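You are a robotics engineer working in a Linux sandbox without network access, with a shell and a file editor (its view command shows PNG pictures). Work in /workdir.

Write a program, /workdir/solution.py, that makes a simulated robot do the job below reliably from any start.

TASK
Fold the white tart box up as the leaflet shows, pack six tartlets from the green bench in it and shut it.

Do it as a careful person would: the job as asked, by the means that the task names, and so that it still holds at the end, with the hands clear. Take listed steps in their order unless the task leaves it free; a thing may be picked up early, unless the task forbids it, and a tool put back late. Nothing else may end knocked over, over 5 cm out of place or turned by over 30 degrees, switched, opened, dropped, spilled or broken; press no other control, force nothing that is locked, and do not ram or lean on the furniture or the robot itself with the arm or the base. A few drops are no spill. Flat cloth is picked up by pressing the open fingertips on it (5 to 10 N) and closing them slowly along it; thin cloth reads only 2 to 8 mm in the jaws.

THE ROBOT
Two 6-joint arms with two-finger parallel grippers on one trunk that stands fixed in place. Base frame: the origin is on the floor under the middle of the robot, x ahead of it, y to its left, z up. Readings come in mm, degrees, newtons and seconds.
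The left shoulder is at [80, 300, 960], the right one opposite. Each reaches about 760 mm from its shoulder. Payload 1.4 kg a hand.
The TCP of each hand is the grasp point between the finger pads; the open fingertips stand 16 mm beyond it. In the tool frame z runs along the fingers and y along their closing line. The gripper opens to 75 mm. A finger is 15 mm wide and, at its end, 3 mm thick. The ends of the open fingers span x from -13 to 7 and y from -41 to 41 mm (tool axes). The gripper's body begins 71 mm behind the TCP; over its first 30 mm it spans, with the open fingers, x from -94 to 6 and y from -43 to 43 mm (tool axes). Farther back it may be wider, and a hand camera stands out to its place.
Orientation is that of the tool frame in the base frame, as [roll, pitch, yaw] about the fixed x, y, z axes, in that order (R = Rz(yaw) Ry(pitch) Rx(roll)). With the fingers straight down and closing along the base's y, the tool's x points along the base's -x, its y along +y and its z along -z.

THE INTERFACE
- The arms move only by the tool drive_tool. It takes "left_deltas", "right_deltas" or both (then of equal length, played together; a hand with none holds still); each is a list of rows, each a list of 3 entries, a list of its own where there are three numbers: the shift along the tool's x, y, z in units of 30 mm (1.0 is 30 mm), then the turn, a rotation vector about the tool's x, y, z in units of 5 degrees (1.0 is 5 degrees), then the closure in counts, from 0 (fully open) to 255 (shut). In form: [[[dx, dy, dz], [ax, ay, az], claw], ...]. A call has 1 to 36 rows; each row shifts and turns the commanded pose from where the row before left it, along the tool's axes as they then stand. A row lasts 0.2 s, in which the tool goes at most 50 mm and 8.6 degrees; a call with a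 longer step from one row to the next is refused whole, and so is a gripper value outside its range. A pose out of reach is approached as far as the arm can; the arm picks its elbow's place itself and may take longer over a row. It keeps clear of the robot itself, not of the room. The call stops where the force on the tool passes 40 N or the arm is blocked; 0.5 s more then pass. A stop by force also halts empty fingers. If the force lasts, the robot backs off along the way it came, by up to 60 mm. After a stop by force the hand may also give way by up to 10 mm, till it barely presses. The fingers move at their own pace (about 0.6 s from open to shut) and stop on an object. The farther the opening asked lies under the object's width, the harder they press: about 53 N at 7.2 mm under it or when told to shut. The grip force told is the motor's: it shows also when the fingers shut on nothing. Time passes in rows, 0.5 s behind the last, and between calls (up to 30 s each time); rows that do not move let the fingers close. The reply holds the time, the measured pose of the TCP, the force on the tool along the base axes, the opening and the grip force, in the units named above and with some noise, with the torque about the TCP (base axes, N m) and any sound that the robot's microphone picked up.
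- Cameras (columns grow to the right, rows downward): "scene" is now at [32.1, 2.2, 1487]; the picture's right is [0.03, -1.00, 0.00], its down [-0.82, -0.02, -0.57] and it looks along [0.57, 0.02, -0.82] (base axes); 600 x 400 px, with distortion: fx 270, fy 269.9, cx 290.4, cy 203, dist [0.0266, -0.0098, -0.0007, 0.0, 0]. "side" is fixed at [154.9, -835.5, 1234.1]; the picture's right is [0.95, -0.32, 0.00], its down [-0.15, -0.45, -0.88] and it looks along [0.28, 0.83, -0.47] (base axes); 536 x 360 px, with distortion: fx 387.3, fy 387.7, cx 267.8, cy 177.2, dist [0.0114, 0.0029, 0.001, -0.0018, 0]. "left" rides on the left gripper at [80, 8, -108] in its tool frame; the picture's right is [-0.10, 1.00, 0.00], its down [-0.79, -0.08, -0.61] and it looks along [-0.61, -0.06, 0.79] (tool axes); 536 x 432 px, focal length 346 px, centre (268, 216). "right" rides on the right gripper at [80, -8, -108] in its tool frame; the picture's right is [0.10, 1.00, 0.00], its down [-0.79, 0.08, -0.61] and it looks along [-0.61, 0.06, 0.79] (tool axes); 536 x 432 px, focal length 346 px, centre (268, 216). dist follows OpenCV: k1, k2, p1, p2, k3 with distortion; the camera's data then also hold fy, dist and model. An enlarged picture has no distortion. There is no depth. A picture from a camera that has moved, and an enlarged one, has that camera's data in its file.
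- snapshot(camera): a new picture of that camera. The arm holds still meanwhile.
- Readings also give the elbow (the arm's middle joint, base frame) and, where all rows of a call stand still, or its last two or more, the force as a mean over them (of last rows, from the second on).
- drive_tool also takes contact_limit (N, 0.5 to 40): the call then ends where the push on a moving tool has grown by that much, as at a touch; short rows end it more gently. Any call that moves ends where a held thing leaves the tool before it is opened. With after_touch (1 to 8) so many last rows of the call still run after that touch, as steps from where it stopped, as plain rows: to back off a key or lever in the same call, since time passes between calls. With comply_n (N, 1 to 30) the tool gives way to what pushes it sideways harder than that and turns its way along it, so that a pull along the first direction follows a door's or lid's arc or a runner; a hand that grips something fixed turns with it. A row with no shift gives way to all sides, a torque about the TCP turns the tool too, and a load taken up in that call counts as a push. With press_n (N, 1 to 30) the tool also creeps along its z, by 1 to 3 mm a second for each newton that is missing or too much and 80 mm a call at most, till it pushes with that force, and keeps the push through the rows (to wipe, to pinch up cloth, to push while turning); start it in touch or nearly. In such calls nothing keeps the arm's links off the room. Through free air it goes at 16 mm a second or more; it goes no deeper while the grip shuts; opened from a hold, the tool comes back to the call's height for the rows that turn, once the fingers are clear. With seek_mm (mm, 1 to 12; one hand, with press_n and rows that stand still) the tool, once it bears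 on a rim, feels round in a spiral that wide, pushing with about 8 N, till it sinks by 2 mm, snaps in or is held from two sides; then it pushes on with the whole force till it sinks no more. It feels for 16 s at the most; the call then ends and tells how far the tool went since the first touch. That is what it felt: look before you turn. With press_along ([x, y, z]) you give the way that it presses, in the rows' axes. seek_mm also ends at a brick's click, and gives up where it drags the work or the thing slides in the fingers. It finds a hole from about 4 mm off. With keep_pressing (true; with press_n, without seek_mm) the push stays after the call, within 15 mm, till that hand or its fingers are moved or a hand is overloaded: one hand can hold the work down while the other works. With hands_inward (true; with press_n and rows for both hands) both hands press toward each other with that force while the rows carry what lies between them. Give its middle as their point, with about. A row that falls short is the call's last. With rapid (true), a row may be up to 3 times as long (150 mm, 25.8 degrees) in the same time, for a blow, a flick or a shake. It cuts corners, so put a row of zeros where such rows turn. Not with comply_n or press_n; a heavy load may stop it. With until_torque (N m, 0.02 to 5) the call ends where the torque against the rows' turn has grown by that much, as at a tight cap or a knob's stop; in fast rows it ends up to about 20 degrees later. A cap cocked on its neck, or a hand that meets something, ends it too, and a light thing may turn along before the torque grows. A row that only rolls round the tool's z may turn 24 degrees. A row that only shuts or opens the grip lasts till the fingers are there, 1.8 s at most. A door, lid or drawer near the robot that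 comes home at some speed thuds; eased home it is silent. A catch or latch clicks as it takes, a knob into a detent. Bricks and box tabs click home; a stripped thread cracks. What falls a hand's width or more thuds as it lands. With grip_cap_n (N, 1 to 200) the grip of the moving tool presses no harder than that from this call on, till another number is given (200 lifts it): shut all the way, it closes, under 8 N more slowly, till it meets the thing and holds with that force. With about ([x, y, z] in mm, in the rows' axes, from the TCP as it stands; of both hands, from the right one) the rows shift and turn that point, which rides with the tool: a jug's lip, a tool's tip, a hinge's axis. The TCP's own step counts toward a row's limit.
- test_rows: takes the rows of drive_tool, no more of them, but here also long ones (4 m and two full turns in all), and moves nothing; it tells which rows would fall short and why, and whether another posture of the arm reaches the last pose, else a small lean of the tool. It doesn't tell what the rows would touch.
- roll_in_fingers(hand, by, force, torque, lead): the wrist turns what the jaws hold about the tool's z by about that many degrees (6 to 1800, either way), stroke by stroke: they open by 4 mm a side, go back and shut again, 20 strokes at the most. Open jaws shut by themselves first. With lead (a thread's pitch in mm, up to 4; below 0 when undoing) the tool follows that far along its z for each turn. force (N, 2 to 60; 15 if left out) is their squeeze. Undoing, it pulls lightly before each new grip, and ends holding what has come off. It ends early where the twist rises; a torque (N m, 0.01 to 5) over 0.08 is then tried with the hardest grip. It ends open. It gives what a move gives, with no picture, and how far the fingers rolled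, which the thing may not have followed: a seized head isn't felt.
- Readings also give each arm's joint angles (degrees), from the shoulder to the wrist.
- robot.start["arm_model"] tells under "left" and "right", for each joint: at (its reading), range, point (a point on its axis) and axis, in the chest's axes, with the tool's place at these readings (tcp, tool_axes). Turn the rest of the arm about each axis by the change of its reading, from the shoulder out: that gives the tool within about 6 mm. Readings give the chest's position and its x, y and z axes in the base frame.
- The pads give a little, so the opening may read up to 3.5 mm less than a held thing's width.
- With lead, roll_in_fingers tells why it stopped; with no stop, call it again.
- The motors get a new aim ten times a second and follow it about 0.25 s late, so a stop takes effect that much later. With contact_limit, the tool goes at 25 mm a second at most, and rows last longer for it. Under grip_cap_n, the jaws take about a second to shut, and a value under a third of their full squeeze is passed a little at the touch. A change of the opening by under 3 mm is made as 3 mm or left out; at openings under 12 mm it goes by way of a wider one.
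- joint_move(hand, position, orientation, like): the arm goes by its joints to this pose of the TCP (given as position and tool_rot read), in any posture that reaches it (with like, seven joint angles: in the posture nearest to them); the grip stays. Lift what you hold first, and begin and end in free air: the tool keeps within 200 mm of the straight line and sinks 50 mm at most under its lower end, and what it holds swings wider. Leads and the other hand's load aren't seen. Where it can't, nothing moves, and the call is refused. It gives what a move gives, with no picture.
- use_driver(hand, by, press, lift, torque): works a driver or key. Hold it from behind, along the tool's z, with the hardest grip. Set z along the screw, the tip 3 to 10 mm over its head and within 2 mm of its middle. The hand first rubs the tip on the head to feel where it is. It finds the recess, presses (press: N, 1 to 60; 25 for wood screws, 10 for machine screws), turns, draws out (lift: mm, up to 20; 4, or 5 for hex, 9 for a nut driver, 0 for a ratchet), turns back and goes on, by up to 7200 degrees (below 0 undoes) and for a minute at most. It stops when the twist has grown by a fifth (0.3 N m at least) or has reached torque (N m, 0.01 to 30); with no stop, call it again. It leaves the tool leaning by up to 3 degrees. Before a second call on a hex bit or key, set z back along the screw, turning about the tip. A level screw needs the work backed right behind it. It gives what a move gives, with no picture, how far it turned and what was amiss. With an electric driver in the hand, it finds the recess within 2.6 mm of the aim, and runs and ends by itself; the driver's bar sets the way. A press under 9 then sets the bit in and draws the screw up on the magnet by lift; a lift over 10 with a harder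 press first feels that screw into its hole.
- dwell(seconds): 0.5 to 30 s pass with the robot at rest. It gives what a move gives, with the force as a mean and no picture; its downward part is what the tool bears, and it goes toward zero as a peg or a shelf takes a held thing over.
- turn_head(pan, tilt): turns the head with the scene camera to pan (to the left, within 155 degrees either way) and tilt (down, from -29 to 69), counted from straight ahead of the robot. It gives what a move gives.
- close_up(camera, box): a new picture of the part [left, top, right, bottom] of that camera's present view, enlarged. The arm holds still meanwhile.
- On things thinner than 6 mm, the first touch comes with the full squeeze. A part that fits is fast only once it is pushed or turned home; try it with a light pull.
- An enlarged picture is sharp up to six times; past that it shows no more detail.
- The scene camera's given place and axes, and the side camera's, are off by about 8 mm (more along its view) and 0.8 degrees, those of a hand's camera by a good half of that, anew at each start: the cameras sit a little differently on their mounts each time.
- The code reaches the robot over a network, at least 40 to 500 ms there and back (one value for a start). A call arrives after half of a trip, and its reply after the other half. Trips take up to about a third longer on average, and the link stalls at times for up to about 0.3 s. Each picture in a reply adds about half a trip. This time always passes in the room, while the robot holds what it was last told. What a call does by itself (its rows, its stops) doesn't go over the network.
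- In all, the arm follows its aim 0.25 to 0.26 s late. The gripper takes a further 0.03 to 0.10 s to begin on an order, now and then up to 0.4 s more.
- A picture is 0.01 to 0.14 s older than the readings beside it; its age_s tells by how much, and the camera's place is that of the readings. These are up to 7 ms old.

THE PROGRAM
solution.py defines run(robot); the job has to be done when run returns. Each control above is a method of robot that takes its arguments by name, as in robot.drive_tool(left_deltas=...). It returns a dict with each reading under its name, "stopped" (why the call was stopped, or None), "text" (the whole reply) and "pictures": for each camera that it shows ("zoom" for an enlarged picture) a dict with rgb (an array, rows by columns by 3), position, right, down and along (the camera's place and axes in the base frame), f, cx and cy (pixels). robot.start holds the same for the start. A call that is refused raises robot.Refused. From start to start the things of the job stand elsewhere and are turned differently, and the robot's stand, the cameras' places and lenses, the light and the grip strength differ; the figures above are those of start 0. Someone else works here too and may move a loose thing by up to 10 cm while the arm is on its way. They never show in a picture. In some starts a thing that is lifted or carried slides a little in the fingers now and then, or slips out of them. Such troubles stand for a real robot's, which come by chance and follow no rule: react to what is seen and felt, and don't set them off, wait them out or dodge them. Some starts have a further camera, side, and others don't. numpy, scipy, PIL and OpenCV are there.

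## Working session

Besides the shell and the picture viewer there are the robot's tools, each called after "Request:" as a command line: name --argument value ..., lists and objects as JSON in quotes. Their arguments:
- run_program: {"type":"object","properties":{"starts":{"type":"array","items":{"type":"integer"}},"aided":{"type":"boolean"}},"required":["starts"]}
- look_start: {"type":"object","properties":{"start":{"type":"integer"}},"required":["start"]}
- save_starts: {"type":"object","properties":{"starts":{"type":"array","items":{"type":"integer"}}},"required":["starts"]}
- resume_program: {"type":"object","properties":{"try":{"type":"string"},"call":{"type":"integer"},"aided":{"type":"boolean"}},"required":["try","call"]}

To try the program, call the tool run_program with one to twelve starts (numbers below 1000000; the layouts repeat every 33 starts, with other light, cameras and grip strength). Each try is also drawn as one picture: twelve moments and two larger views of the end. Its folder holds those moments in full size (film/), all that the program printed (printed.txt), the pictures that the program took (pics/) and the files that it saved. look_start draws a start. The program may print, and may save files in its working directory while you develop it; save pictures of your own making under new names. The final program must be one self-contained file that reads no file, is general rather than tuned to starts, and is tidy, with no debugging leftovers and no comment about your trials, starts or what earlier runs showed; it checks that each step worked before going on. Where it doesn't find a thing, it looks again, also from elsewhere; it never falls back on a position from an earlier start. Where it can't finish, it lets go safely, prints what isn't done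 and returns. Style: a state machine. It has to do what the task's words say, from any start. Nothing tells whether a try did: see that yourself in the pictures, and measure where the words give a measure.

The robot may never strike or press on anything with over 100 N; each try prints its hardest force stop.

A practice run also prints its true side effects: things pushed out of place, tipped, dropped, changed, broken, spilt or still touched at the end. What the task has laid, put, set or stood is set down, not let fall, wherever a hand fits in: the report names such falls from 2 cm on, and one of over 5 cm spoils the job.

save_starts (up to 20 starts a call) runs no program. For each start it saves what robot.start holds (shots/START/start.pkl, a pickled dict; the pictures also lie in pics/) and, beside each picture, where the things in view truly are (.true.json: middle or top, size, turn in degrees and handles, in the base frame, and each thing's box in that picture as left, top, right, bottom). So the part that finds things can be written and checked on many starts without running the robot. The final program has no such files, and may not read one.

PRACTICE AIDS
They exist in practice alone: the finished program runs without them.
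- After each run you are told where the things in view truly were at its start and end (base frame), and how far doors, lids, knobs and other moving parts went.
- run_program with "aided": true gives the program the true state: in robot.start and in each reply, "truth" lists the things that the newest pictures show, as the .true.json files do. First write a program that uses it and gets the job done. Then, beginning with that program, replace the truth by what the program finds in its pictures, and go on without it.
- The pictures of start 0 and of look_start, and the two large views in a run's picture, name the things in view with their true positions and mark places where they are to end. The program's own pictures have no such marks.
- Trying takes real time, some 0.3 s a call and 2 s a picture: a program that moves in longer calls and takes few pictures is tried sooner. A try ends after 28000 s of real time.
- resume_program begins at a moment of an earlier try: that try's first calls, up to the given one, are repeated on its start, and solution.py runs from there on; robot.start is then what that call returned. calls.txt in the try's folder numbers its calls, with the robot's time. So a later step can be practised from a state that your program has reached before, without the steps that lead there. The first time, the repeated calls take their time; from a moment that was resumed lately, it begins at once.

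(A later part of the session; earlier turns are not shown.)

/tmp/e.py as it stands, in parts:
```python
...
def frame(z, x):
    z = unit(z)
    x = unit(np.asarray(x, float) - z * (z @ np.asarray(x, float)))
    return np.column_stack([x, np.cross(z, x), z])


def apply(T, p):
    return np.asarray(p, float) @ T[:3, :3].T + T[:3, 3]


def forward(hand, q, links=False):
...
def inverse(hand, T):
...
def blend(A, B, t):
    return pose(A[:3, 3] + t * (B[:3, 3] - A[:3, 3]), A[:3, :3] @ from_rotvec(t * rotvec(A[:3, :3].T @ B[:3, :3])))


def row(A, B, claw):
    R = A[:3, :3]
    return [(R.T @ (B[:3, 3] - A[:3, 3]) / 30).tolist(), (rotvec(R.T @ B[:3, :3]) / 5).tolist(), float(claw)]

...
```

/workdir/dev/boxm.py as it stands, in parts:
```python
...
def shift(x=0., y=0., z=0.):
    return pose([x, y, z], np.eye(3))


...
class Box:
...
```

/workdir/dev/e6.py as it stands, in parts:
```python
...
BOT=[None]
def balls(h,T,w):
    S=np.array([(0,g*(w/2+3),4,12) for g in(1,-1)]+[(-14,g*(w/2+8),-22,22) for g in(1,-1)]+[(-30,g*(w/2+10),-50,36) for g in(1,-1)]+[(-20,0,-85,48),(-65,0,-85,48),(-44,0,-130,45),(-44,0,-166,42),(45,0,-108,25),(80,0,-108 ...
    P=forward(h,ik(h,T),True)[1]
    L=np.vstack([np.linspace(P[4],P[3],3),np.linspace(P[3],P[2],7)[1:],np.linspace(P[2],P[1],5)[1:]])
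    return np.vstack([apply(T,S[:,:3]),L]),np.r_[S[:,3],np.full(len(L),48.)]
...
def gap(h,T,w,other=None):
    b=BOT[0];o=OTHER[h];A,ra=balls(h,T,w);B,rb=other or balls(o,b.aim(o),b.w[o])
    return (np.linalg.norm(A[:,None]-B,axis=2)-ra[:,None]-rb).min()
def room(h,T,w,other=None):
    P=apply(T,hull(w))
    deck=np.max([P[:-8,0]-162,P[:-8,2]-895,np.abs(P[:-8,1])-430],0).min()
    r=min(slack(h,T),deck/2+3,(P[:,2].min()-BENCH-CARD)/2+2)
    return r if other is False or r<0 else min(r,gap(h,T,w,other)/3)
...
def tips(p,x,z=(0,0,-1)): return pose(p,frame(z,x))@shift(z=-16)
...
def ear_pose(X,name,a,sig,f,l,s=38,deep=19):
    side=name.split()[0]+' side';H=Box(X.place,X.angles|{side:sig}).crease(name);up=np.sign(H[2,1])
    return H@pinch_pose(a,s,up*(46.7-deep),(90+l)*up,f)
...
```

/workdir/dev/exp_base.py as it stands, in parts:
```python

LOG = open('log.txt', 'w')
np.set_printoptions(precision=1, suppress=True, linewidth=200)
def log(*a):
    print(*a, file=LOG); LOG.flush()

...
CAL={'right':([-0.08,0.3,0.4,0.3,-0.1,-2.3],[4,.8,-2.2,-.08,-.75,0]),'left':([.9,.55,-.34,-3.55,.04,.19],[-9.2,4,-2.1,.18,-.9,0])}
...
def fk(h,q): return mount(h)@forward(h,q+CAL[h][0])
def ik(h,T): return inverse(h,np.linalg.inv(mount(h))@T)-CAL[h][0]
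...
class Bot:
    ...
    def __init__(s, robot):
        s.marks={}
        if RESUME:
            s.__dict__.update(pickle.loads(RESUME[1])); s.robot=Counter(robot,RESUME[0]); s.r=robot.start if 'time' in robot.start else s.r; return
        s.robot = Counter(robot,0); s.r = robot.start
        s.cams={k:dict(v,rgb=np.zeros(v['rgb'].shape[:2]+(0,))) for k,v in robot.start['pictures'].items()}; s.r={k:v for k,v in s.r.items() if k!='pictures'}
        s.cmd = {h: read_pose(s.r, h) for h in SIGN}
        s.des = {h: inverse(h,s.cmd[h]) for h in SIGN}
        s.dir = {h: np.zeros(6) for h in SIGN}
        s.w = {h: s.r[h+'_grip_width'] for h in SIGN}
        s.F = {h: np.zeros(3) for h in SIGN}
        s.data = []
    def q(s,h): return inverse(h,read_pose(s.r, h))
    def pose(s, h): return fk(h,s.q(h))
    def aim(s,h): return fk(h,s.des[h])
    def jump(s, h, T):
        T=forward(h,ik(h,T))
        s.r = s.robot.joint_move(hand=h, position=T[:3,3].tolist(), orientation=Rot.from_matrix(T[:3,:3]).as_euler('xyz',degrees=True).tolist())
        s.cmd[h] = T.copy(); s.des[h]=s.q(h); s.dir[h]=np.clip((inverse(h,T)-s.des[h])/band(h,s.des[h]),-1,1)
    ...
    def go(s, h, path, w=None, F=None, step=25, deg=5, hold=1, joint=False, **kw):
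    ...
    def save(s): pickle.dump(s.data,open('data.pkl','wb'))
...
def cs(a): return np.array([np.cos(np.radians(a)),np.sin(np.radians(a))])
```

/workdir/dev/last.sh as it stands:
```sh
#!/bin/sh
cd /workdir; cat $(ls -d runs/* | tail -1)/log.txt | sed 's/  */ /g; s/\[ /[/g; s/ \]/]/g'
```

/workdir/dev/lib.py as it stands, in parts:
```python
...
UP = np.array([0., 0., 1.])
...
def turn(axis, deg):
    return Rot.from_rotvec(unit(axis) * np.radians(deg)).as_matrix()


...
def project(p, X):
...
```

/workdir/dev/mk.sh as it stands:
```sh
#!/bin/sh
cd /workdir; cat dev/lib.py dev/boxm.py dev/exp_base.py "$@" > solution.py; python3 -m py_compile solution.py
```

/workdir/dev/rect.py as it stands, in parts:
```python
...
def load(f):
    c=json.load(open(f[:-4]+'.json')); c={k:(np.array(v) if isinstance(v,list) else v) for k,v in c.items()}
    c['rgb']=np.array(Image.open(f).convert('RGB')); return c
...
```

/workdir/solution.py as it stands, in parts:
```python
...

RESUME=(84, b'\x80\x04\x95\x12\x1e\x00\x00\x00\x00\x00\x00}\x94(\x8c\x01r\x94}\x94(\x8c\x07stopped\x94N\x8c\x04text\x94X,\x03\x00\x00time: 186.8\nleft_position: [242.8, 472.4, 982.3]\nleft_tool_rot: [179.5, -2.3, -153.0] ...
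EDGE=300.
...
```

```bash
cd /workdir; dev/last.sh
```

```text
look box[345.0, -182.0, 752.0] y-179 t0 fs=72
pinch far side (72.2, 18.0, 28.399999999999995, (0, -15, 1), 95.0, 0.0)
pre r tips [-125.6 10.7 47.2] [-108.7 10.6 53.6] err [4.6 1.4 -10.4] F [-1.2 -0.2 2.8] w 18.1 box[345.0, -182.0, 752.0] y-179 t0 fs=72
 qerr [-0. 2.7 -2. 2.2 0.5 0.3] dir [-0.9 1. 1. -1. -1. -0.9] cmd-q [-0.4 -1. 2.6 -3.5 -1.5 -1.3] q [3. 58. 63. 79. 75. 94.]
settled r tips [-131.2 9.1 51.7] [-114. 9.2 57.4] err [-0.2 0.1 -6.1] F [-10.7 -1.1 -1.4] w 18.1 box[345.0, -182.0, 752.0] y-179 t0 fs=72
 qerr [-0.1 1.2 -0.6 -0.1 -0.1 -0.2] dir [-0.9 -1. 1. -1. -1. -0.9] cmd-q [-0.4 -5.2 3.8 -4. -1.5 -1.2] q [3. 57. 64. 77. 74. 94.]
down r tips [-114.3 1.7 16.9] [-97.4 1.6 23.3] err [5.6 1.5 -8.6] F [1.4 1.6 2.1] w 18.1 box[345.0, -182.0, 752.0] y-179 t0 fs=72
 qerr [-0.1 2.4 -1.8 2.3 0.3 0.1] dir [1. 1. 1. -1. -1. 1.] cmd-q [0.5 -0.8 2.5 -3.7 -1.3 0.9] q [4. 58. 70. 71. 74. 95.]
shut r tips [-111.2 2.3 18.4] [-109.2 2.3 19.2] err [5.3 1.2 -9.9] F [-2.5 1. 3.3] w 2.2 box[341.0, -181.0, 752.0] y-179 t0 fs=70
 qerr [-0.1 2.5 -1.6 1.9 0.1 0.1] dir [1. 1. 1. -1. -1. 1.] cmd-q [0.6 -0.9 2.2 -3.2 -1.1 0.9] q [4. 58. 70. 71. 74. 95.]
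moved r tips [-107.6 4. 20.9] [-105.4 4.1 21.] err [6.1 -0.1 -8.8] F [7.6 -1.2 2.] w 2.2 box[364.0, -186.0, 752.0] y-180 t0 fs=88
 qerr [0.2 2.3 -2. 3. 0.3 -0.2] dir [-1. 1. -1. 1. 0.9 -1.] cmd-q [-0.6 -0.7 0.7 -1.7 0.5 -0.8] q [3. 44. 93. 43. 75. 95.]
off r tips [-135.7 15.6 71.5] [-85.4 15.7 71.4] err [-0.1 0.9 -1.7] F [0.9 -1.7 -3.4] w 50.3 box[365.0, -187.0, 752.0] y-180 t0 fs=72 ns=85
 qerr [0. 1.7 -2.6 2.9 0.4 -0.1] dir [-1. -1. -1. 1. 0.6 -1.] cmd-q [-0.5 -3.4 1.3 -1.6 0.2 -0.9] q [1. 38. 90. 51. 75. 93.]
MARK placed 96
look box[365.0, -187.0, 752.0] y-180 t0 fs=72 ns=85
far front ear -1.0 (100, 1, 15) 2.1136844102485632
hold plan (35, np.float64(13.141814566429508)) [0.8 0.5 0.1] [0.4 -0.5 -0.8]
hold l tips [38.5 -153.2 0.1] [38.5 -153.2 0.1] err [-4.1 0.7 0.2] F [0.6 -2.5 16.9] w 0.0 box[368.0, -191.0, 752.0] y180 t0 nfe=-11 fs=72 ns=85
look box[368.0, -191.0, 752.0] y180 t0 nfe=-11 fs=72 ns=85
shut r tips [-104.9 -113.7 21.5] [-102.7 -113.8 21.2] err [-5.7 0.3 -7.3] F [-10. -1.3 0.] w 2.2 box[369.0, -191.0, 752.0] y-180 t0 ffe=-2 nfe=-11 fs=98 ns=85
47 r tips [-82.9 -106.6 20.5] [-78.1 -103.5 19.6] err [-18.6 -15.7 -4.] F [8.2 -1.5 -0.4] w 5.9 box[391.0, -185.0, 753.0] y-172 t1 ffe=36 iw=2 fw=-3 nfe=-11 fs=94 ns=85
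102 r tips [-64.9 -73.4 18.3] [-65. -71.2 18.3] err [-16.7 -14.5 -3.9] F [10.9 1.8 3.4] w 2.2 box[391.0, -186.0, 752.0] y-172 t0 ffe=92 fs=90 nfe=-11 ns=85
150 r tips [-73.1 -54.7 23.2] [-74.8 -52.8 23.5] err [-17. -25.1 -1.7] F [-8.8 -6.3 2.5] w 2.6 box[398.0, -185.0, 763.0] y-169 t9 ffe=127 fs=89 fw=9 nfe=-11 ns=85
off r tips [-58.8 -86. 57.6] [-52.8 -60.3 57.4] err [-1.7 0.6 -9.5] F [1.6 -0.3 -3.5] w 26.3 box[388.0, -192.0, 752.0] y-173 t0 ffe=81 fw=-2 nfe=-11 fs=70 ns=85
look box[388.0, -191.0, 752.0] y-173 t0 ffe=67 fw=-1 fs=70 nfe=-11 ns=85
MARK farear 121
look box[388.0, -191.0, 752.0] y-173 t0 ffe=67 fw=-1 fs=70 nfe=-11 ns=85
near front ear -10.9 (90, 1, 0) 7.84
hold plan (45, np.float64(5.852610815263461)) [-0.9 0.2 -0.4] [0.2 -0.7 -0.7]
SOUND right hand out of reach, approached as far as the arm can: row 20 (row 20: the arm would meet the other arm; short by 8.0 mm and 6.0 degrees)
SOUND left hand out of reach, approached as far as the arm can: row 1 (row 1: the arm would meet the other arm; short by 36.0 mm and 2.0 degrees)
SOUND left hand out of reach, approached as far as the arm can: row 1 (row 1: the arm would meet the other arm; short by 19.0 mm and 8.0 degrees)
SOUND left hand out of reach, approached as far as the arm can: row 1 (row 1: the arm would meet the other arm; short by 32.0 mm and 2.0 degrees)
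SOUND left hand out of reach, approached as far as the arm can: row 1 (row 1: the arm would meet the other arm; short by 13.0 mm and 8.0 degrees)
SOUND left hand out of reach, approached as far as the arm can: row 9 (row 9: the arm would meet the robot's body; short by 10.0 mm and 7.0 degrees)
SOUND left hand out of reach, approached as far as the arm can: row 3 (row 3: the arm would meet the other arm; short by 25.0 mm and 5.0 degrees)
hold l tips [87.9 -213.3 47.9] [87.9 -213.3 47.9] err [154.9 -59.4 47.7] F [-5.7 -5.4 -20.1] w 0.0 box[388.0, -191.0, 752.0] y-173 t0 nfe=-11 ns=85 fw=-1 ffe=67 nbe=-11 fs=70
look box[388.0, -191.0, 752.0] y-173 t0 nfe=-11 ns=85 fw=-1 ffe=67 nbe=-11 fs=70
SOUND right hand out of reach, approached as far as the arm can: row 1 (row 1: the arm would meet the other arm; short by 19.0 mm and 2.0 degrees)
SOUND right hand out of reach, approached as far as the arm can: row 1 (row 1: the arm would meet the other arm; short by 23.0 mm and 0.0 degrees)
SOUND right hand out of reach, approached as far as the arm can: row 1 (row 1: the arm would meet the other arm; short by 28.0 mm and 3.0 degrees)
SOUND right hand out of reach, approached as far as the arm can: row 1 (row 1: the arm would meet the other arm; short by 25.0 mm and 3.0 degrees)
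shut r tips [34.1 -121.7 168.2] [34.1 -121.7 168.2] err [-77. -8.6 139.2] F [8.4 5. -2.9] w 0.0 box[388.0, -191.0, 752.0] y-173 t0 nfe=-11 fw=-1 ffe=67 ns=85 fs=70 nbe=-11
40 r tips [7. -105.3 167.5] [7. -105.3 167.5] err [-72.6 -0.4 138.5] F [5.9 2.3 -1.9] w 0.0 box[388.0, -191.0, 752.0] y-173 t0 nfe=-11 fw=-1 ffe=67 ns=85 fs=70
```

```bash
cd /workdir
cat > dev/t.py <<'EOF'
exec(open('/workdir/dev/lib.py').read()+open('/workdir/dev/boxm.py').read()+open('/workdir/dev/exp_base.py').read().replace("open('log.txt', 'w')","__import__('sys').stdout")+open('/workdir/dev/e6.py').read())
for x0,y0 in ((368,-191),(400,-100),(368,-380)):
  X=Box(pose([x0,y0,750],turn(UP,180)),{'far side':72,'near side':72})
  for name in ('far front ear','near front ear','far back ear','near back ear'):
    for f in (1,-1):
      Q=np.array([ik('right',ear_pose(X,name,a,86,f,0)@shift(z=dz)) for a,dz in [(0,-45),(0,0),(75,0),(150,0),(85,-40)]])
      print(x0,y0,name,f,'J3',Q[:,2].round(),'J4',Q[:,3].round(),'J6',Q[:,5].round())
EOF
python3 dev/t.py
```

```text
368 -191 far front ear 1 J3 [66. 72. 69. 69. 63.] J4 [68. 59. 61. 61. 68.] J6 [115. 115.  40. -34.  30.]
368 -191 far front ear -1 J3 [41. 50. 94. 95. 93.] J4 [79. 69. 50. 50. 57.] J6 [ -56.  -56. -132.  139. -144.]
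368 -191 near front ear 1 J3 [116. 119. 116. 137. 115.] J4 [43. 33. 35. 27. 42.] J6 [-32. -33.  25.  89.  33.]
368 -191 near front ear -1 J3 [132. 136. 137. 135. 133.] J4 [39. 27. 27. 28. 38.] J6 [ 136.  136. -147.  -72. -137.]
368 -191 far back ear 1 J3 [ 80.  85. 111.  96. 108.] J4 [62. 53. 43. 49. 52.] J6 [  86.   86.  169. -103.  181.]
368 -191 far back ear -1 J3 [81. 86. 84. 85. 79.] J4 [62. 53. 54. 54. 62.] J6 [-83. -83.  -8.  66.   2.]
368 -191 near back ear 1 J3 [147. 152. 154. 153. 149.] J4 [39. 24. 24. 24. 38.] J6 [ -76.  -76. -152.  131. -162.]
368 -191 near back ear -1 J3 [147. 152. 135. 138. 130.] J4 [39. 24. 28. 27. 38.] J6 [ 77.  77.  20. -33.  13.]
400 -100 far front ear 1 J3 [-14.  -2.  -9. -11. -20.] J4 [93. 88. 88. 88. 92.] J6 [123. 123.  48. -26.  38.]
400 -100 far front ear -1 J3 [-62. -51.  62.  71.  62.] J4 [91. 87. 64. 60. 69.] J6 [ -50.  -50. -124.  149. -136.]
400 -100 near front ear 1 J3 [ 87.  91.  90. 118.  90.] J4 [53. 45. 45. 33. 51.] J6 [-29. -29.  32. 101.  41.]
400 -100 near front ear -1 J3 [110. 113. 113. 111. 110.] J4 [44. 35. 35. 36. 43.] J6 [ 144.  143. -140.  -65. -130.]
400 -100 far back ear 1 J3 [67. 73. 98. 73. 93.] J4 [68. 59. 49. 59. 57.] J6 [  97.   97. -178.  -93. -166.]
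400 -100 far back ear -1 J3 [59. 66. 63. 66. 57.] J4 [71. 63. 64. 63. 71.] J6 [-72. -72.   2.  77.  12.]
400 -100 near back ear 1 J3 [134. 138. 139. 140. 136.] J4 [38. 26. 26. 26. 37.] J6 [ -57.  -57. -132.  151. -142.]
400 -100 near back ear -1 J3 [141. 145. 122. 120. 117.] J4 [38. 24. 32. 33. 41.] J6 [103. 103.  36. -21.  29.]
368 -380 far front ear 1 J3 [81. 87. 84. 85. 80.] J4 [62. 53. 54. 53. 61.] J6 [ 91.  91.  16. -58.   7.]
368 -380 far front ear -1 J3 [ 79.  84. 111.  98. 108.] J4 [63. 54. 43. 48. 52.] J6 [ -77.  -77. -160.  111. -172.]
368 -380 near front ear 1 J3 [145. 150. 134. 141. 131.] J4 [39. 24. 28. 26. 38.] J6 [-65. -65.  -9.  44.  -2.]
368 -380 near front ear -1 J3 [148. 153. 154. 154. 150.] J4 [39. 24. 24. 24. 38.] J6 [  89.   89.  165. -118.  176.]
368 -380 far back ear 1 J3 [52. 59. 99. 97. 97.] J4 [74. 65. 48. 49. 55.] J6 [  63.   63.  140. -130.  152.]
368 -380 far back ear -1 J3 [71. 76. 74. 74. 68.] J4 [66. 57. 59. 59. 66.] J6 [-107. -107.  -33.   42.  -23.]
368 -380 near back ear 1 J3 [137. 141. 141. 140. 137.] J4 [39. 26. 26. 26. 37.] J6 [-127. -127.  157.   81.  146.]
368 -380 near back ear -1 J3 [121. 125. 121. 140. 119.] J4 [41. 31. 33. 26. 41.] J6 [ 40.  40. -17. -78. -24.]
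```

```bash
cd /workdir; cat > dev/t.py <<'EOF'
import json,glob,numpy as np,pickle
s=pickle.load(open('shots/0/start.pkl','rb'));print([ (j['range']) for j in s['arm_model']['right']['joints']] if 'joints' in s['arm_model']['right'] else s['arm_model']['right'].keys())
for n in range(20):
    T={}
    for f in glob.glob(f'shots/{n}/pics/*.true.json'):
        d=json.load(open(f))
        for t in (d if isinstance(d,list) else d['things']): T[(t['name'],tuple(t.get('centre',t.get('top',[0]))))]=t
    box=[t for (k,c),t in T.items() if k=='white tart box'][0]
    ta=np.array([c for (k,c),t in T.items() if k=='tartlet'])
    oth=[(k,c[:2]) for (k,c),t in T.items() if 'tart' not in k]
    print(n,box['centre'][:2],box.get('yaw'),'tart x',ta[:,0].min(),ta[:,0].max(),'y',ta[:,1].min(),ta[:,1].max(),len(ta),oth[:3])
EOF
python3 dev/t.py; cat dev/rect.py | head -40
```

```text
dict_keys(['at', 'range', 'point', 'axis', 'slides', 'tcp', 'tool_axes'])
0 [441.0, -94.0] 165.0 tart x 388.0 619.0 y 150.0 295.0 6 []
1 [448.0, -202.0] 150.0 tart x 371.0 623.0 y 40.0 154.0 6 []
2 [498.0, -97.0] 155.0 tart x 429.0 674.0 y 124.0 290.0 6 []
3 [481.0, -333.0] 166.0 tart x 402.0 615.0 y -107.0 90.0 6 []
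4 [515.0, -202.0] 163.0 tart x 428.0 719.0 y 63.0 182.0 6 []
5 [403.0, -221.0] -167.0 tart x 299.0 596.0 y 14.0 150.0 6 []
6 [472.0, -89.0] -171.0 tart x 357.0 615.0 y 141.0 287.0 6 []
7 [451.0, -178.0] 173.0 tart x 392.0 635.0 y 58.0 176.0 6 []
8 [431.0, -85.0] -175.0 tart x 369.0 622.0 y 134.0 251.0 6 []
9 [452.0, -283.0] -173.0 tart x 382.0 598.0 y -58.0 63.0 6 []
10 [375.0, -112.0] -169.0 tart x 304.0 553.0 y 173.0 290.0 6 []
11 [450.0, -313.0] -172.0 tart x 371.0 584.0 y -63.0 69.0 6 []
12 [403.0, -213.0] -173.0 tart x 358.0 605.0 y 3.0 158.0 6 []
13 [480.0, -104.0] 168.0 tart x 341.0 697.0 y 103.0 248.0 6 []
14 [346.0, -171.0] 150.0 tart x 290.0 560.0 y 68.0 192.0 6 []
15 [427.0, -174.0] 179.0 tart x 313.0 599.0 y 67.0 196.0 6 []
16 [370.0, -342.0] -171.0 tart x 268.0 467.0 y -89.0 132.0 6 []
17 [402.0, -122.0] -174.0 tart x 327.0 552.0 y 113.0 240.0 6 []
18 [440.0, -259.0] -176.0 tart x 293.0 604.0 y -53.0 93.0 6 []
19 [511.0, -299.0] 156.0 tart x 450.0 619.0 y -47.0 86.0 6 []
import numpy as np, json, cv2, sys
from PIL import Image
def load(f):
    c=json.load(open(f[:-4]+'.json')); c={k:(np.array(v) if isinstance(v,list) else v) for k,v in c.items()}
    c['rgb']=np.array(Image.open(f).convert('RGB')); return c
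def proj(p,X):
    d=np.asarray(X,float)-p['position']; z=d@p['along']
    x=(d@p['right'])/z;y=(d@p['down'])/z
    if 'dist' in p:
        k1,k2,p1,p2,k3=p['dist'];r2=x*x+y*y;g=1+k1*r2+k2*r2**2+k3*r2**3
        x,y=x*g+2*p1*x*y+p2*(r2+2*x*x),y*g+p1*(r2+2*y*y)+2*p2*x*y
    return np.stack([p['cx']+p['f']*x,p['cy']+p.get('fy',p['f'])*y],-1)
if __name__=='__main__':
    c=np.array([441-14,-94+1.]);a=np.radians(165)
    ex=np.array([np.cos(a),np.sin(a),0]);ey=np.array([-np.sin(a),np.cos(a),0])
    s=3
    ys=np.arange(-210,340,1/s);xs=np.arange(-180,180,1/s)
    Y,X=np.meshgrid(ys,xs)
    P=np.array([*c,753])+X[...,None]*ex+Y[...,None]*ey
    out=np.zeros(X.shape+(3,),np.uint8)
    for i in (12,13,14,15):
        p=load(f'runs/002_start0/pics/{i:03d}_zoom.png')
        uv=proj(p,P).astype(np.float32)
        m=(uv[...,0]>1)&(uv[...,0]<598)&(uv[...,1]>1)&(uv[...,1]<394)
        w=cv2.remap(p['rgb'],uv[...,0],uv[...,1],cv2.INTER_CUBIC)
        out[m]=w[m]
    out=np.clip(out*1.5,0,255).astype(np.uint8)
    Image.fromarray(out).save('m.png')
    np.save('dev/rect.npy',out)
    g=out.astype(int); mask=((g[...,0]>75)&(g[...,0]-g[...,1]>-12)&(g[...,0]-g[...,2]<35)).astype(np.uint8)
    cs,_=cv2.findContours(mask,cv2.RETR_LIST,cv2.CHAIN_APPROX_NONE)
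    for k in cs:
        if cv2.contourArea(k)>600:
            q=cv2.approxPolyDP(k,2.0,True)[:,0]
            print([(round(float(xs[v]),1),round(float(ys[u]),1)) for u,v in q])
```

```bash
cd /workdir; cat > dev/t.py <<'EOF'
import sys; sys.path.insert(0,'dev')
from lib import *
s=pickle.load(open('shots/0/start.pkl','rb'));print(s['arm_model']['right']['range'])
# top-down rectified scene views for the layouts
tiles=[]
xs=np.arange(850,100,-4.);ys=np.arange(700,-950,-4.)
Y,X=np.meshgrid(ys,xs);P=np.dstack([X,Y,np.full(X.shape,750.)])
for n in range(20):
    p=pickle.load(open(f'shots/{n}/start.pkl','rb'))['pictures']['scene'];p={k:(np.array(v) if isinstance(v,list) else v) for k,v in p.items()}
    uv=project(p,P).astype(np.float32);im=cv2.remap(np.array(p['rgb'],np.uint8),uv[...,0],uv[...,1],cv2.INTER_LINEAR)
    im=np.clip(im*1.3,0,255).astype(np.uint8)
    for x in (200,300): cv2.line(im,(0,int((850-x)/4)),(10,int((850-x)/4)),(255,255,0))
    for y in (0,-300,-600): cv2.line(im,(int((700-y)/4),0),(int((700-y)/4),10),(255,255,0))
    cv2.putText(im,str(n),(14,16),0,.5,(255,255,0));tiles.append(im)
cv2.imwrite('m.png',np.vstack([np.hstack(tiles[i:i+4]) for i in range(0,20,4)])[...,::-1])
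EOF
python3 dev/t.py
```

```text
[[-148.0, 173.0], [-88.0, 118.0], [0.0, 0.0], [2.0, 175.0], [-88.0, 88.0], [2.0, 178.0], [-118.0, 118.0]]
```

View /workdir/m.png

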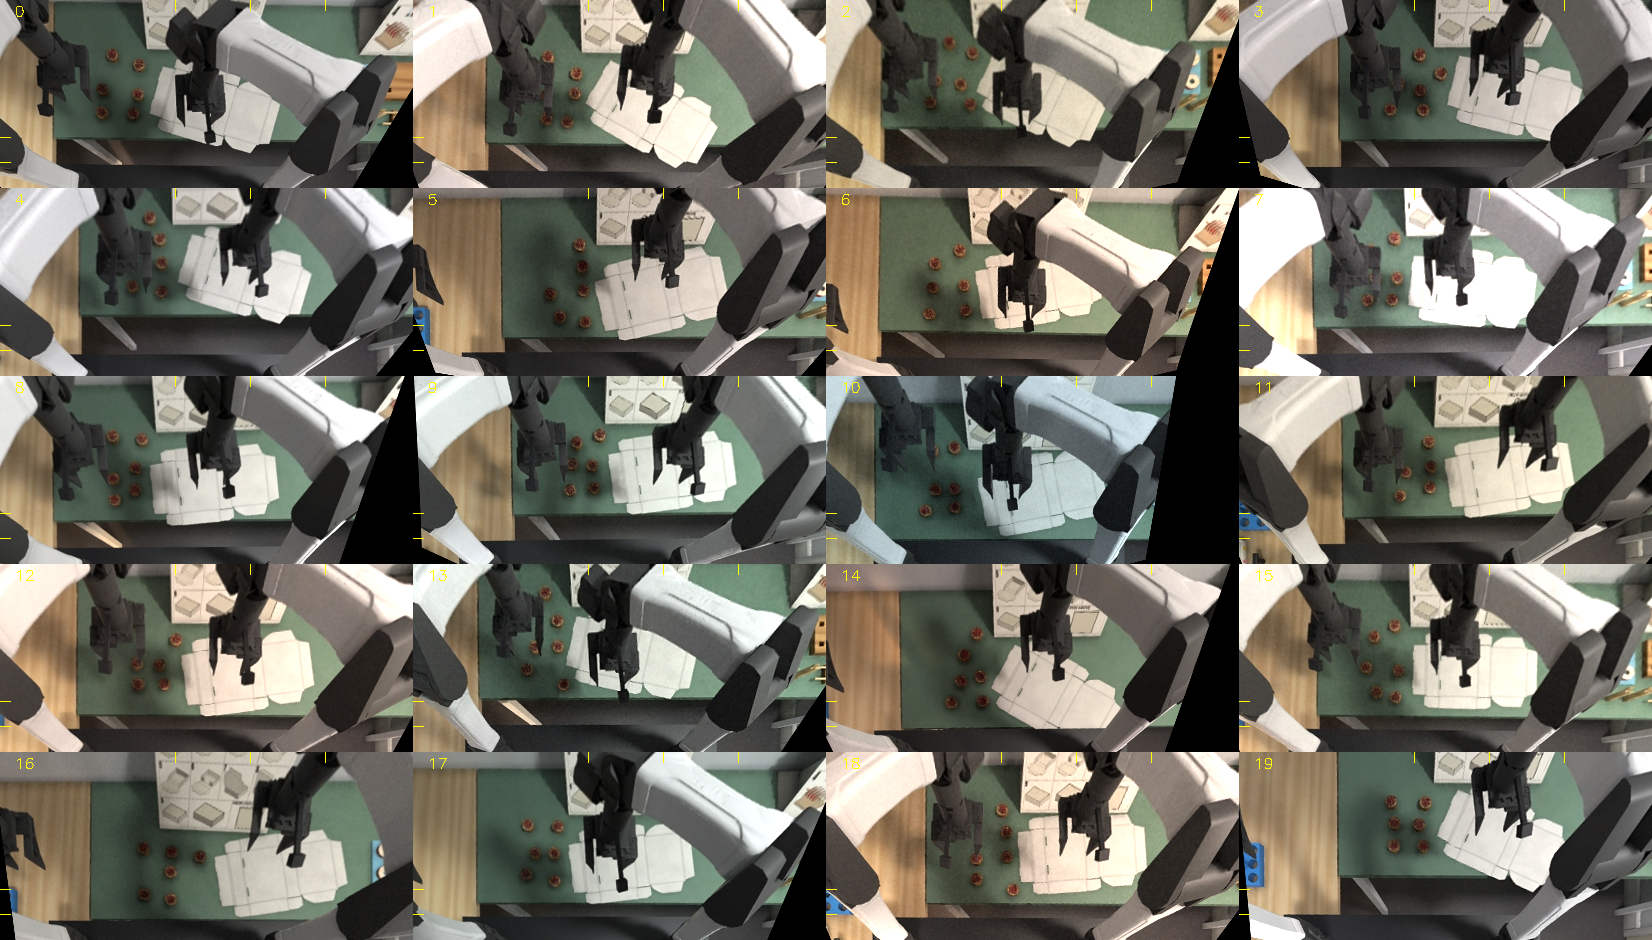

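```bash
cd /workdir
cat > dev/x.py <<'EOF'
def run(robot):
    import re
    b=Bot(robot);BOT[0]=b;rng=np.random.default_rng(0);D=[]
    b.go('right',pose([330,-330,960],frame([0,0,-1],[-1,0,0])),joint=True)
    b.jump('right',b.aim('right'))
    for k in range(6):
        while True:
            t=rng.uniform(0,45);az=rng.uniform(-80,-40)
            L=tips([rng.uniform(310,440),rng.uniform(-120,-20),850],[*cs(rng.uniform(0,360)),0],[*(cs(az)*cs(t)[1]),-cs(t)[0]])
            if room('left',L,0)>6: break
        b.jump('left',L);b.go('left',L,w=(0,75)[k%2],hold=3)
        for i in range(12):
            for tries in range(300):
                t=rng.uniform(0,30);az=rng.uniform(0,120)
                T=tips(apply(L,[0,0,16])+[rng.uniform(-140,140),rng.uniform(-40,40),rng.uniform(-20,30)],[*cs(rng.uniform(0,360)),0],[*(cs(az)*cs(t)[1]),-cs(t)[0]])
                S=shift(y=-230)@T
                if min(room('right',T,75,False),room('right',S,75))>6 and gap('right',T,75)<-20: break
            else: continue
            qa,qb=inverse('right',b.cmd['right']),ik('right',S)
            P=[forward('right',qa+(qb-qa)*u) for u in np.linspace(0,1,7)]+[forward('right',ik('right',blend(S,T,u))) for u in np.linspace(0,1,30)[1:]]
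            r=robot.test_rows(right_deltas=[row(a,c,0) for a,c in zip(P,P[1:])])
            if k==0 and i<2: log(r['text'])
            m=re.search(r'row (\d+)[^\n]*?other arm',r['text'])
            if m:
                n=int(m.group(1));g=[gap('right',fk('right',inverse('right',P[j])),75) for j in(n-1,n)]
                D.append((b.q('left'),b.w['left'],inverse('right',P[n-1]),inverse('right',P[n]),r['text']));log(k,n,np.array(g))
            else: log(k,'none',gap('right',T,75),r['text'][:80])
    pickle.dump(D,open('data.pkl','wb'))
EOF
dev/mk.sh dev/e6.py dev/x.py
```

```text
(no output)
```

Request:
run_program --starts '[0]' --aided true

```text
start 0: the program ran to its end; ended at 41 s after 86 calls; force stops 0; side effects: none; picture: runs/034_start0/film.png
truly, at the start (base frame, mm): white tart box middle [441.0, -94.0, 751.0], turned 165.0 degrees; tartlet middle [388.0, 171.0, 760.0], turned -89.0 degrees; white tart box inside top [441.0, -96.0, 753.0], turned 165.0 degrees; tartlet middle [389.0, 295.0, 760.0], turned -41.0 degrees; tartlet middle [580.0, 150.0, 760.0], turned 87.0 degrees; tartlet middle [463.0, 152.0, 760.0], turned -25.0 degrees; tartlet middle [619.0, 256.0, 760.0], turned 123.0 degrees; tartlet middle [482.0, 294.0, 760.0], turned 22.0 degrees; white tart box right side middle [317.0, -60.0, 751.0], turned to 0.0 degrees (shut 90.0, open 0.0); white tart box right back ear middle [290.0, -160.0, 751.0], turned to 0.0 degrees (shut 90.0, open 0.0); white tart box right front ear middle [345.0, 41.0, 751.0], turned to -0.0 degrees (shut 90.0, open 0.0); white tart box back wall middle [414.0, -194.0, 751.0], turned to -0.0 degrees (shut 90.0, open 0.0); white tart box right lid wing middle [273.0, -261.0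, 751.0], turned to 0.0 degrees (shut 90.0, open 0.0); white tart box front wall middle [468.0, 6.0, 751.0], turned to -0.0 degrees (shut 90.0, open 0.0); white tart box wall top middle [476.0, 33.0, 751.0], turned to -0.0 degrees (shut 90.0, open 0.0); white tart box inner wall middle [483.0, 59.0, 751.0], turned to -0.0 degrees (shut 90.0, open 0.0)
truly, at the end (base frame, mm): white tart box middle [441.0, -94.0, 751.0], turned 165.0 degrees; tartlet middle [388.0, 171.0, 760.0], turned -89.0 degrees; white tart box inside top [441.0, -96.0, 753.0], turned 165.0 degrees; tartlet middle [389.0, 295.0, 760.0], turned -41.0 degrees; tartlet middle [580.0, 150.0, 760.0], turned 87.0 degrees; tartlet middle [463.0, 152.0, 760.0], turned -25.0 degrees; tartlet middle [619.0, 256.0, 760.0], turned 123.0 degrees; tartlet middle [482.0, 294.0, 760.0], turned 22.0 degrees; white tart box right side middle [317.0, -60.0, 751.0], turned to 0.0 degrees (shut 90.0, open 0.0); white tart box right back ear middle [290.0, -160.0, 751.0], turned to 0.0 degrees (shut 90.0, open 0.0); white tart box right front ear middle [345.0, 41.0, 751.0], turned to -0.0 degrees (shut 90.0, open 0.0); white tart box back wall middle [414.0, -194.0, 751.0], turned to -0.0 degrees (shut 90.0, open 0.0); white tart box front wall middle [468.0, 6.0, 751.0], turned to -0.0 degrees (shut 90.0, open 0.0); white tart box wall top middle [476.0, 33.0, 751.0], turned to -0.0 degrees (shut 90.0, open 0.0); white tart box lid flap middle [363.0, -380.0, 751.0], turned to 0.0 degrees (shut 90.0, open 0.0); white tart box inner wall middle [483.0, 59.0, 751.0], turned to -0.0 degrees (shut 90.0, open 0.0)
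truly, parts that move: white tart box right side turns from 90 (shut) to 0 (open) degrees: 0 at the start, 0 to 0 on the way, 0 at the end; white tart box right back ear turns from 90 (shut) to 0 (open) degrees: 0 at the start, 0 to 0 on the way, 0 at the end; white tart box right front ear turns from 90 (shut) to 0 (open) degrees: -0 at the start, -0 to -0 on the way, -0 at the end; white tart box back wall turns from 90 (shut) to 0 (open) degrees: -0 at the start, -0 to -0 on the way, -0 at the end; white tart box right lid wing turns from 90 (shut) to 0 (open) degrees: 0 at the start, 0 to 0 on the way, 0 at the end; white tart box front wall turns from 90 (shut) to 0 (open) degrees: -0 at the start, -0 to -0 on the way, -0 at the end; white tart box wall top turns from 90 (shut) to 0 (open) degrees: -0 at the start, -0 to -0 on the way, -0 at the end; white tart box inner wall turns from 90 (shut) to 0 (open) degrees: -0 at the start, -0 to -0 on the way, -0 at the end
```

```bash
cd /workdir; dev/last.sh | cut -c1-420 | head -14;  dev/last.sh | tail -n +8 | cut -c1-40 | tr '\n' ';'
```

```text
right hand would fall short: row 27, 28, 29, 30, 31, 32, 33, 34, 35 (row 27: the arm would meet the other arm; short by 9.0 mm and 0.0 degrees; no clear posture reaches the last pose from here; it does with the tool turned by [29.0, -4.0, 6.0] degrees about the base axes)
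0 27 [-28.5 -31.8]
right hand would fall short: row 29, 30, 31, 32, 33, 34, 35 (row 29: the arm would meet the other arm; short by 8.0 mm and 0.0 degrees; no clear posture reaches the last pose from here; it does with the tool turned by [26.0, 15.0, 2.0] degrees about the base axes)
0 29 [-21.2 -27.6]
0 34 [-34.2 -39.4]
0 33 [-55.7 -63.3]
0 none -52.75472356722953 every row is in reach
0 31 [-29.5 -36.4]
0 29 [-22. -28.9]
0 33 [-42.6 -48.3]
0 27 [-35.9 -32.5]
0 32 [-55.8 -55.2]
0 27 [-30.9 -31.7]
0 none -52.31055964210981 every row is in reach
0 31 [-29.5 -36.4];0 29 [-22. -28.9];0 33 [-42.6 -48.3];0 27 [-35.9 -32.5];0 32 [-55.8 -55.2];0 27 [-30.9 -31.7];0 none -52.31055964210981 every row is i;1 none -55.12350856041162 every row is i;1 34 [-70.1 -67.9];1 none -69.47462683171759 every row is i;1 none -32.37531271844094 every row is i;1 none -39.39798441248599 every row is i;1 none -61.0102946613618 every row is in;1 none -51.2215683976018 every row is in;1 none -48.5557534356828 every row is in;1 35 [-19.7 -21.3];1 none -21.64053085379237 right hand wou;1 35 [-47.8 -52.6];1 none -29.289187930718143 every row is ;2 16 [8.8 1.3];2 31 [-48.6 -54.];2 none -65.93570468623376 every row is i;2 18 [8.7 1.8];2 34 [-35.5 -43.1];2 31 [-12.9 -17.2];2 35 [-38.2 -44.3];2 15 [29.9 22.8];2 none -57.9346439954397 right hand woul;2 27 [-37.7 -45.1];2 28 [-36.6 -40.3];2 none -31.30960445532029 every row is i;3 none -45.212718999725965 every row is ;3 30 [-38. -42.3];3 none -55.07055741324953 every row is i;3 none -44.336374388294864 every row is ;3 29 [-42.4 -49.1];3 none -50.52091059647591 every row is i;3 32 [-53. -51.8];3 35 [-30.9 -33.1];3 25 [-26. -33.5];3 35 [-54.9 -56.9];3 31 [-25.5 -33.3];3 35 [-66.7 -65.7];4 21 [-27.9 -33.4];4 27 [-32.8 -39.2];4 none -29.732909309316952 every row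 is ;4 22 [-9.9 -14.3];4 none -46.32876178399427 every row is i;4 none -36.641642117229864 every row is ;4 30 [-14.6 -17.5];4 33 [-11.7 -18.6];4 24 [-2.1 -7.];4 33 [-37. -43.5];4 none -78.11478770451345 every row is i;4 27 [-29.4 -35.5];5 none -31.37615242488303 every row is i;5 none -42.897131121321394 every row is ;5 none -21.722681493193278 every row is ;5 none -57.071779666507666 every row is ;5 35 [-50.2 -52.4];5 none -54.50368090765953 every row is i;5 31 [-60. -58.4];5 none -44.765950201374224 every row is ;5 none -52.509099838137885 every row is ;5 none -28.192005126657975 every row is ;5 none -57.253288534123 every row is in ;5 none -30.092143592514333 every row is ;
```

```bash
cd /workdir; cat > dev/t.py <<'EOF'
exec(open('/workdir/dev/lib.py').read()+open('/workdir/dev/boxm.py').read()+open('/workdir/dev/exp_base.py').read().replace("open('log.txt', 'w')","__import__('sys').stdout")+open('/workdir/dev/e6.py').read())
D=pickle.load(open('runs/034_start0/data.pkl','rb'))
names=['tip','tip','f','f','root','root','bodyA','bodyB','b130','b166','stalk','cam','w','w2','wr']+['fore%d'%i for i in range(6)]+['up%d'%i for i in range(4)]
for ql,w,q0,q1,t in D:
    A,ra=balls('right',fk('right',q0),75);B,rb=balls('left',fk('left',ql),w)
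    G=np.linalg.norm(A[:,None]-B,axis=2)-ra[:,None]-rb
    i,j=np.unravel_index(G.argmin(),G.shape)
    print(round(G.min()),names[i],names[j],end=' | ')
    if G.min()>-15: print('\n   ',ql,q0,t[:150])
EOF
python3 dev/t.py
```

```text
-29 cam cam | -22 root bodyA | -35 b130 cam | -57 cam bodyA | -30 f root | -23 b130 cam | -43 stalk cam | -36 cam stalk | -56 bodyB cam | -30 cam stalk | -70 bodyA cam | -20 f f | -49 bodyB bodyA | 9 bodyB bodyB | 
    [  58.2   30.6   95.3   43.6   93.5 -111.7] [ 30.6 -14.9 140.2  41.4  85.8 -48.7] right hand would fall short: row 16, 17, 18, 19, 20, 21, 22, 23, 24, 25, 26, 27, 28, 29, 30, 31, 32, 33, 34, 35 (row 16: the arm would meet the other 
-50 cam bodyA | 9 bodyB bodyB | 
    [  58.2   30.6   95.3   43.6   93.5 -111.7] [ 29.9  -8.  130.4  54.4  82.2 -45.4] right hand would fall short: row 18, 19, 20, 21, 22, 23, 24, 25, 26, 27, 28, 29, 30, 31, 32, 33, 34, 35 (row 18: the arm would meet the other arm; sho
-37 bodyB cam | -14 root cam | 
    [  58.2   30.6   95.3   43.6   93.5 -111.7] [24.7 27.9 92.  51.5 80.4 20.9] right hand would fall short: row 31, 32, 33, 34, 35 (row 31: the arm would meet the other arm; short by 9.0 mm and 0.0 degrees; no clear posture reach
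-38 cam bodyB | 30 cam bodyA | 
    [  58.2   30.6   95.3   43.6   93.5 -111.7] [  8.6  17.2 107.6  47.3  88.5  58.4] right hand would fall short: row 15, 16, 17, 18, 19, 20, 21, 22, 23, 24, 25, 26, 27, 28, 29, 30, 31, 32, 33, 34, 35 (row 15: the arm would meet the ot
-38 root bodyB | -36 cam b130 | -38 bodyA root | -44 bodyB bodyA | -53 bodyA cam | -30 bodyB root | -27 bodyB bodyA | -54 bodyB stalk | -27 bodyB bodyA | -66 bodyB stalk | -27 root bodyB | -32 root bodyB | -9 bodyB bodyB | 
    [ 45.8  37.5  81.4  48.   80.  -74.5] [ 24.3  30.1  90.3  57.4  90.4 -79.8] right hand would fall short: row 22, 23, 24, 25, 26, 27, 28, 29, 30, 31, 32, 33, 34, 35 (row 22: the arm would meet the other arm; short by 8.0 mm and
-14 root root | 
    [ 45.8  37.5  81.4  48.   80.  -74.5] [ 25.4  30.6  86.4  40.   76.9 -49.8] right hand would fall short: row 30, 31, 32, 33, 34, 35 (row 30: the arm would meet the other arm; short by 10.0 mm and 0.0 degrees; no clear posture 
-11 cam bodyB | 
    [ 45.8  37.5  81.4  48.   80.  -74.5] [26.3 43.1 66.7 55.2 84.2  6.3] right hand would fall short: row 33, 34, 35 (row 33: the arm would meet the other arm; short by 4.0 mm and 0.0 degrees; no clear posture reaches the l
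-1 bodyB root | 
    [ 45.8  37.5  81.4  48.   80.  -74.5] [ 25.1  25.7 106.1  23.7  94.  -72.1] right hand would fall short: row 24, 25, 26, 27, 28, 29, 30, 31, 32, 33, 34, 35 (row 24: the arm would meet the other arm; short by 5.0 mm and 0.0 deg
-36 bodyA bodyB | -29 cam bodyB | -50 bodyA root | -59 bodyB root | 
```

```bash
cd /workdir; cat > dev/t.py <<'EOF'
exec(open('/workdir/dev/lib.py').read()+open('/workdir/dev/boxm.py').read()+open('/workdir/dev/exp_base.py').read().replace("open('log.txt', 'w')","__import__('sys').stdout")+open('/workdir/dev/e6.py').read())
from scipy.optimize import least_squares
D=pickle.load(open('runs/034_start0/data.pkl','rb'))
D=[(forward('left',ql+CAL['left'][0]*0),w,forward('right',q0),forward('right',q1),ql,q0) for ql,w,q0,q1,t in D]
def S(p,w):
    # finger tip, finger mid, body (4), neck, camera
    return np.array([(p[0],g*(w/2+p[1]),p[2],p[3]) for g in(1,-1)]+[(p[4],g*(w/2*p[23]+p[5]),p[6],p[7]) for g in(1,-1)]+[(x,g*p[10],p[11],p[12]) for x in p[8:10] for g in(1,-1)]+[(p[13],0,p[14],p[15]),(p[16],0,p[17],p[18]),(p[19],0,p[20],p[21]),(40,0,-108,p[22])])
def g(p,L,w,R):
    a,b=S(p,w),S(p,75);A,B=apply(L,a[:,:3]),apply(R,b[:,:3])
    return (np.linalg.norm(A[:,None]-B,axis=2)-a[:,3,None]-b[:,3]).min()
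p0=np.array([-3,3,0,12,-30,10,-45,30,-20,-70,25,-90,30,-44,-130,40,-44,-166,40,80,-108,25,15,1.])
best=None;rng=np.random.default_rng(0)
for k in range(12):
    f=lambda p:np.r_[[(g(p,L,w,R0)+g(p,L,w,R1))/2 for L,w,R0,R1,*_ in D],(p-p0)*np.r_[np.full(23,.12),5]]
    r=least_squares(f,p0+rng.normal(0,1,24)*np.r_[np.full(23,12),.1])
    if best is None or r.cost<best.cost: best=r
print(best.x.round(),best.fun[:len(D)].round())
EOF
python3 dev/t.py; python3 - <<'EOF'
from PIL import Image
import glob
fs=sorted(glob.glob('/workdir/runs/034_start0/film/*'));print(fs[5])
im=Image.open(fs[5]);print(im.size);im.save('/workdir/m.png')
EOF
```

```text
/workdir/runs/034_start0/film/05_19s.png
(640, 400)Traceback (most recent call last):
  File "/workdir/dev/t.py", line 4, in <module>
    D=[(forward('left',ql+CAL['left'][0]*0),w,forward('right',q0),forward('right',q1),ql,q0) for ql,w,q0,q1,t in D]
                       ~~^~~~~~~~~~~~~~~~~
ValueError: operands could not be broadcast together with shapes (6,) (0,) 
```

View /workdir/m.png

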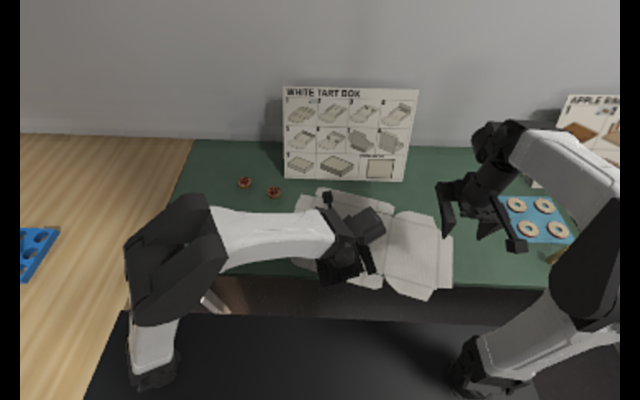

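```bash
cd /workdir; sed -i "s/ql+CAL\['left'\]\[0\]\*0/ql/" dev/t.py; timeout 500 python3 dev/t.py
```

```text
[  23.   -4.  -10.   14.  -37.   22.  -59.   16.  -16. -122.   16.  -86.   14.  -56. -147.   10.  -78. -142.   34.  146. -128.   27.   14.    1.] [ 2.  3. -3.  7.  2. -2. -4. -5.  3.  1. -3.  4. -2.  1. -2. -2. -2.  2. -0.  2.  0. -1. -2.  0. -2.  0.  7.  9.  0.  2. -4. -2.  3.  1.  1. -2. -2. -4. -5. -2.]
```

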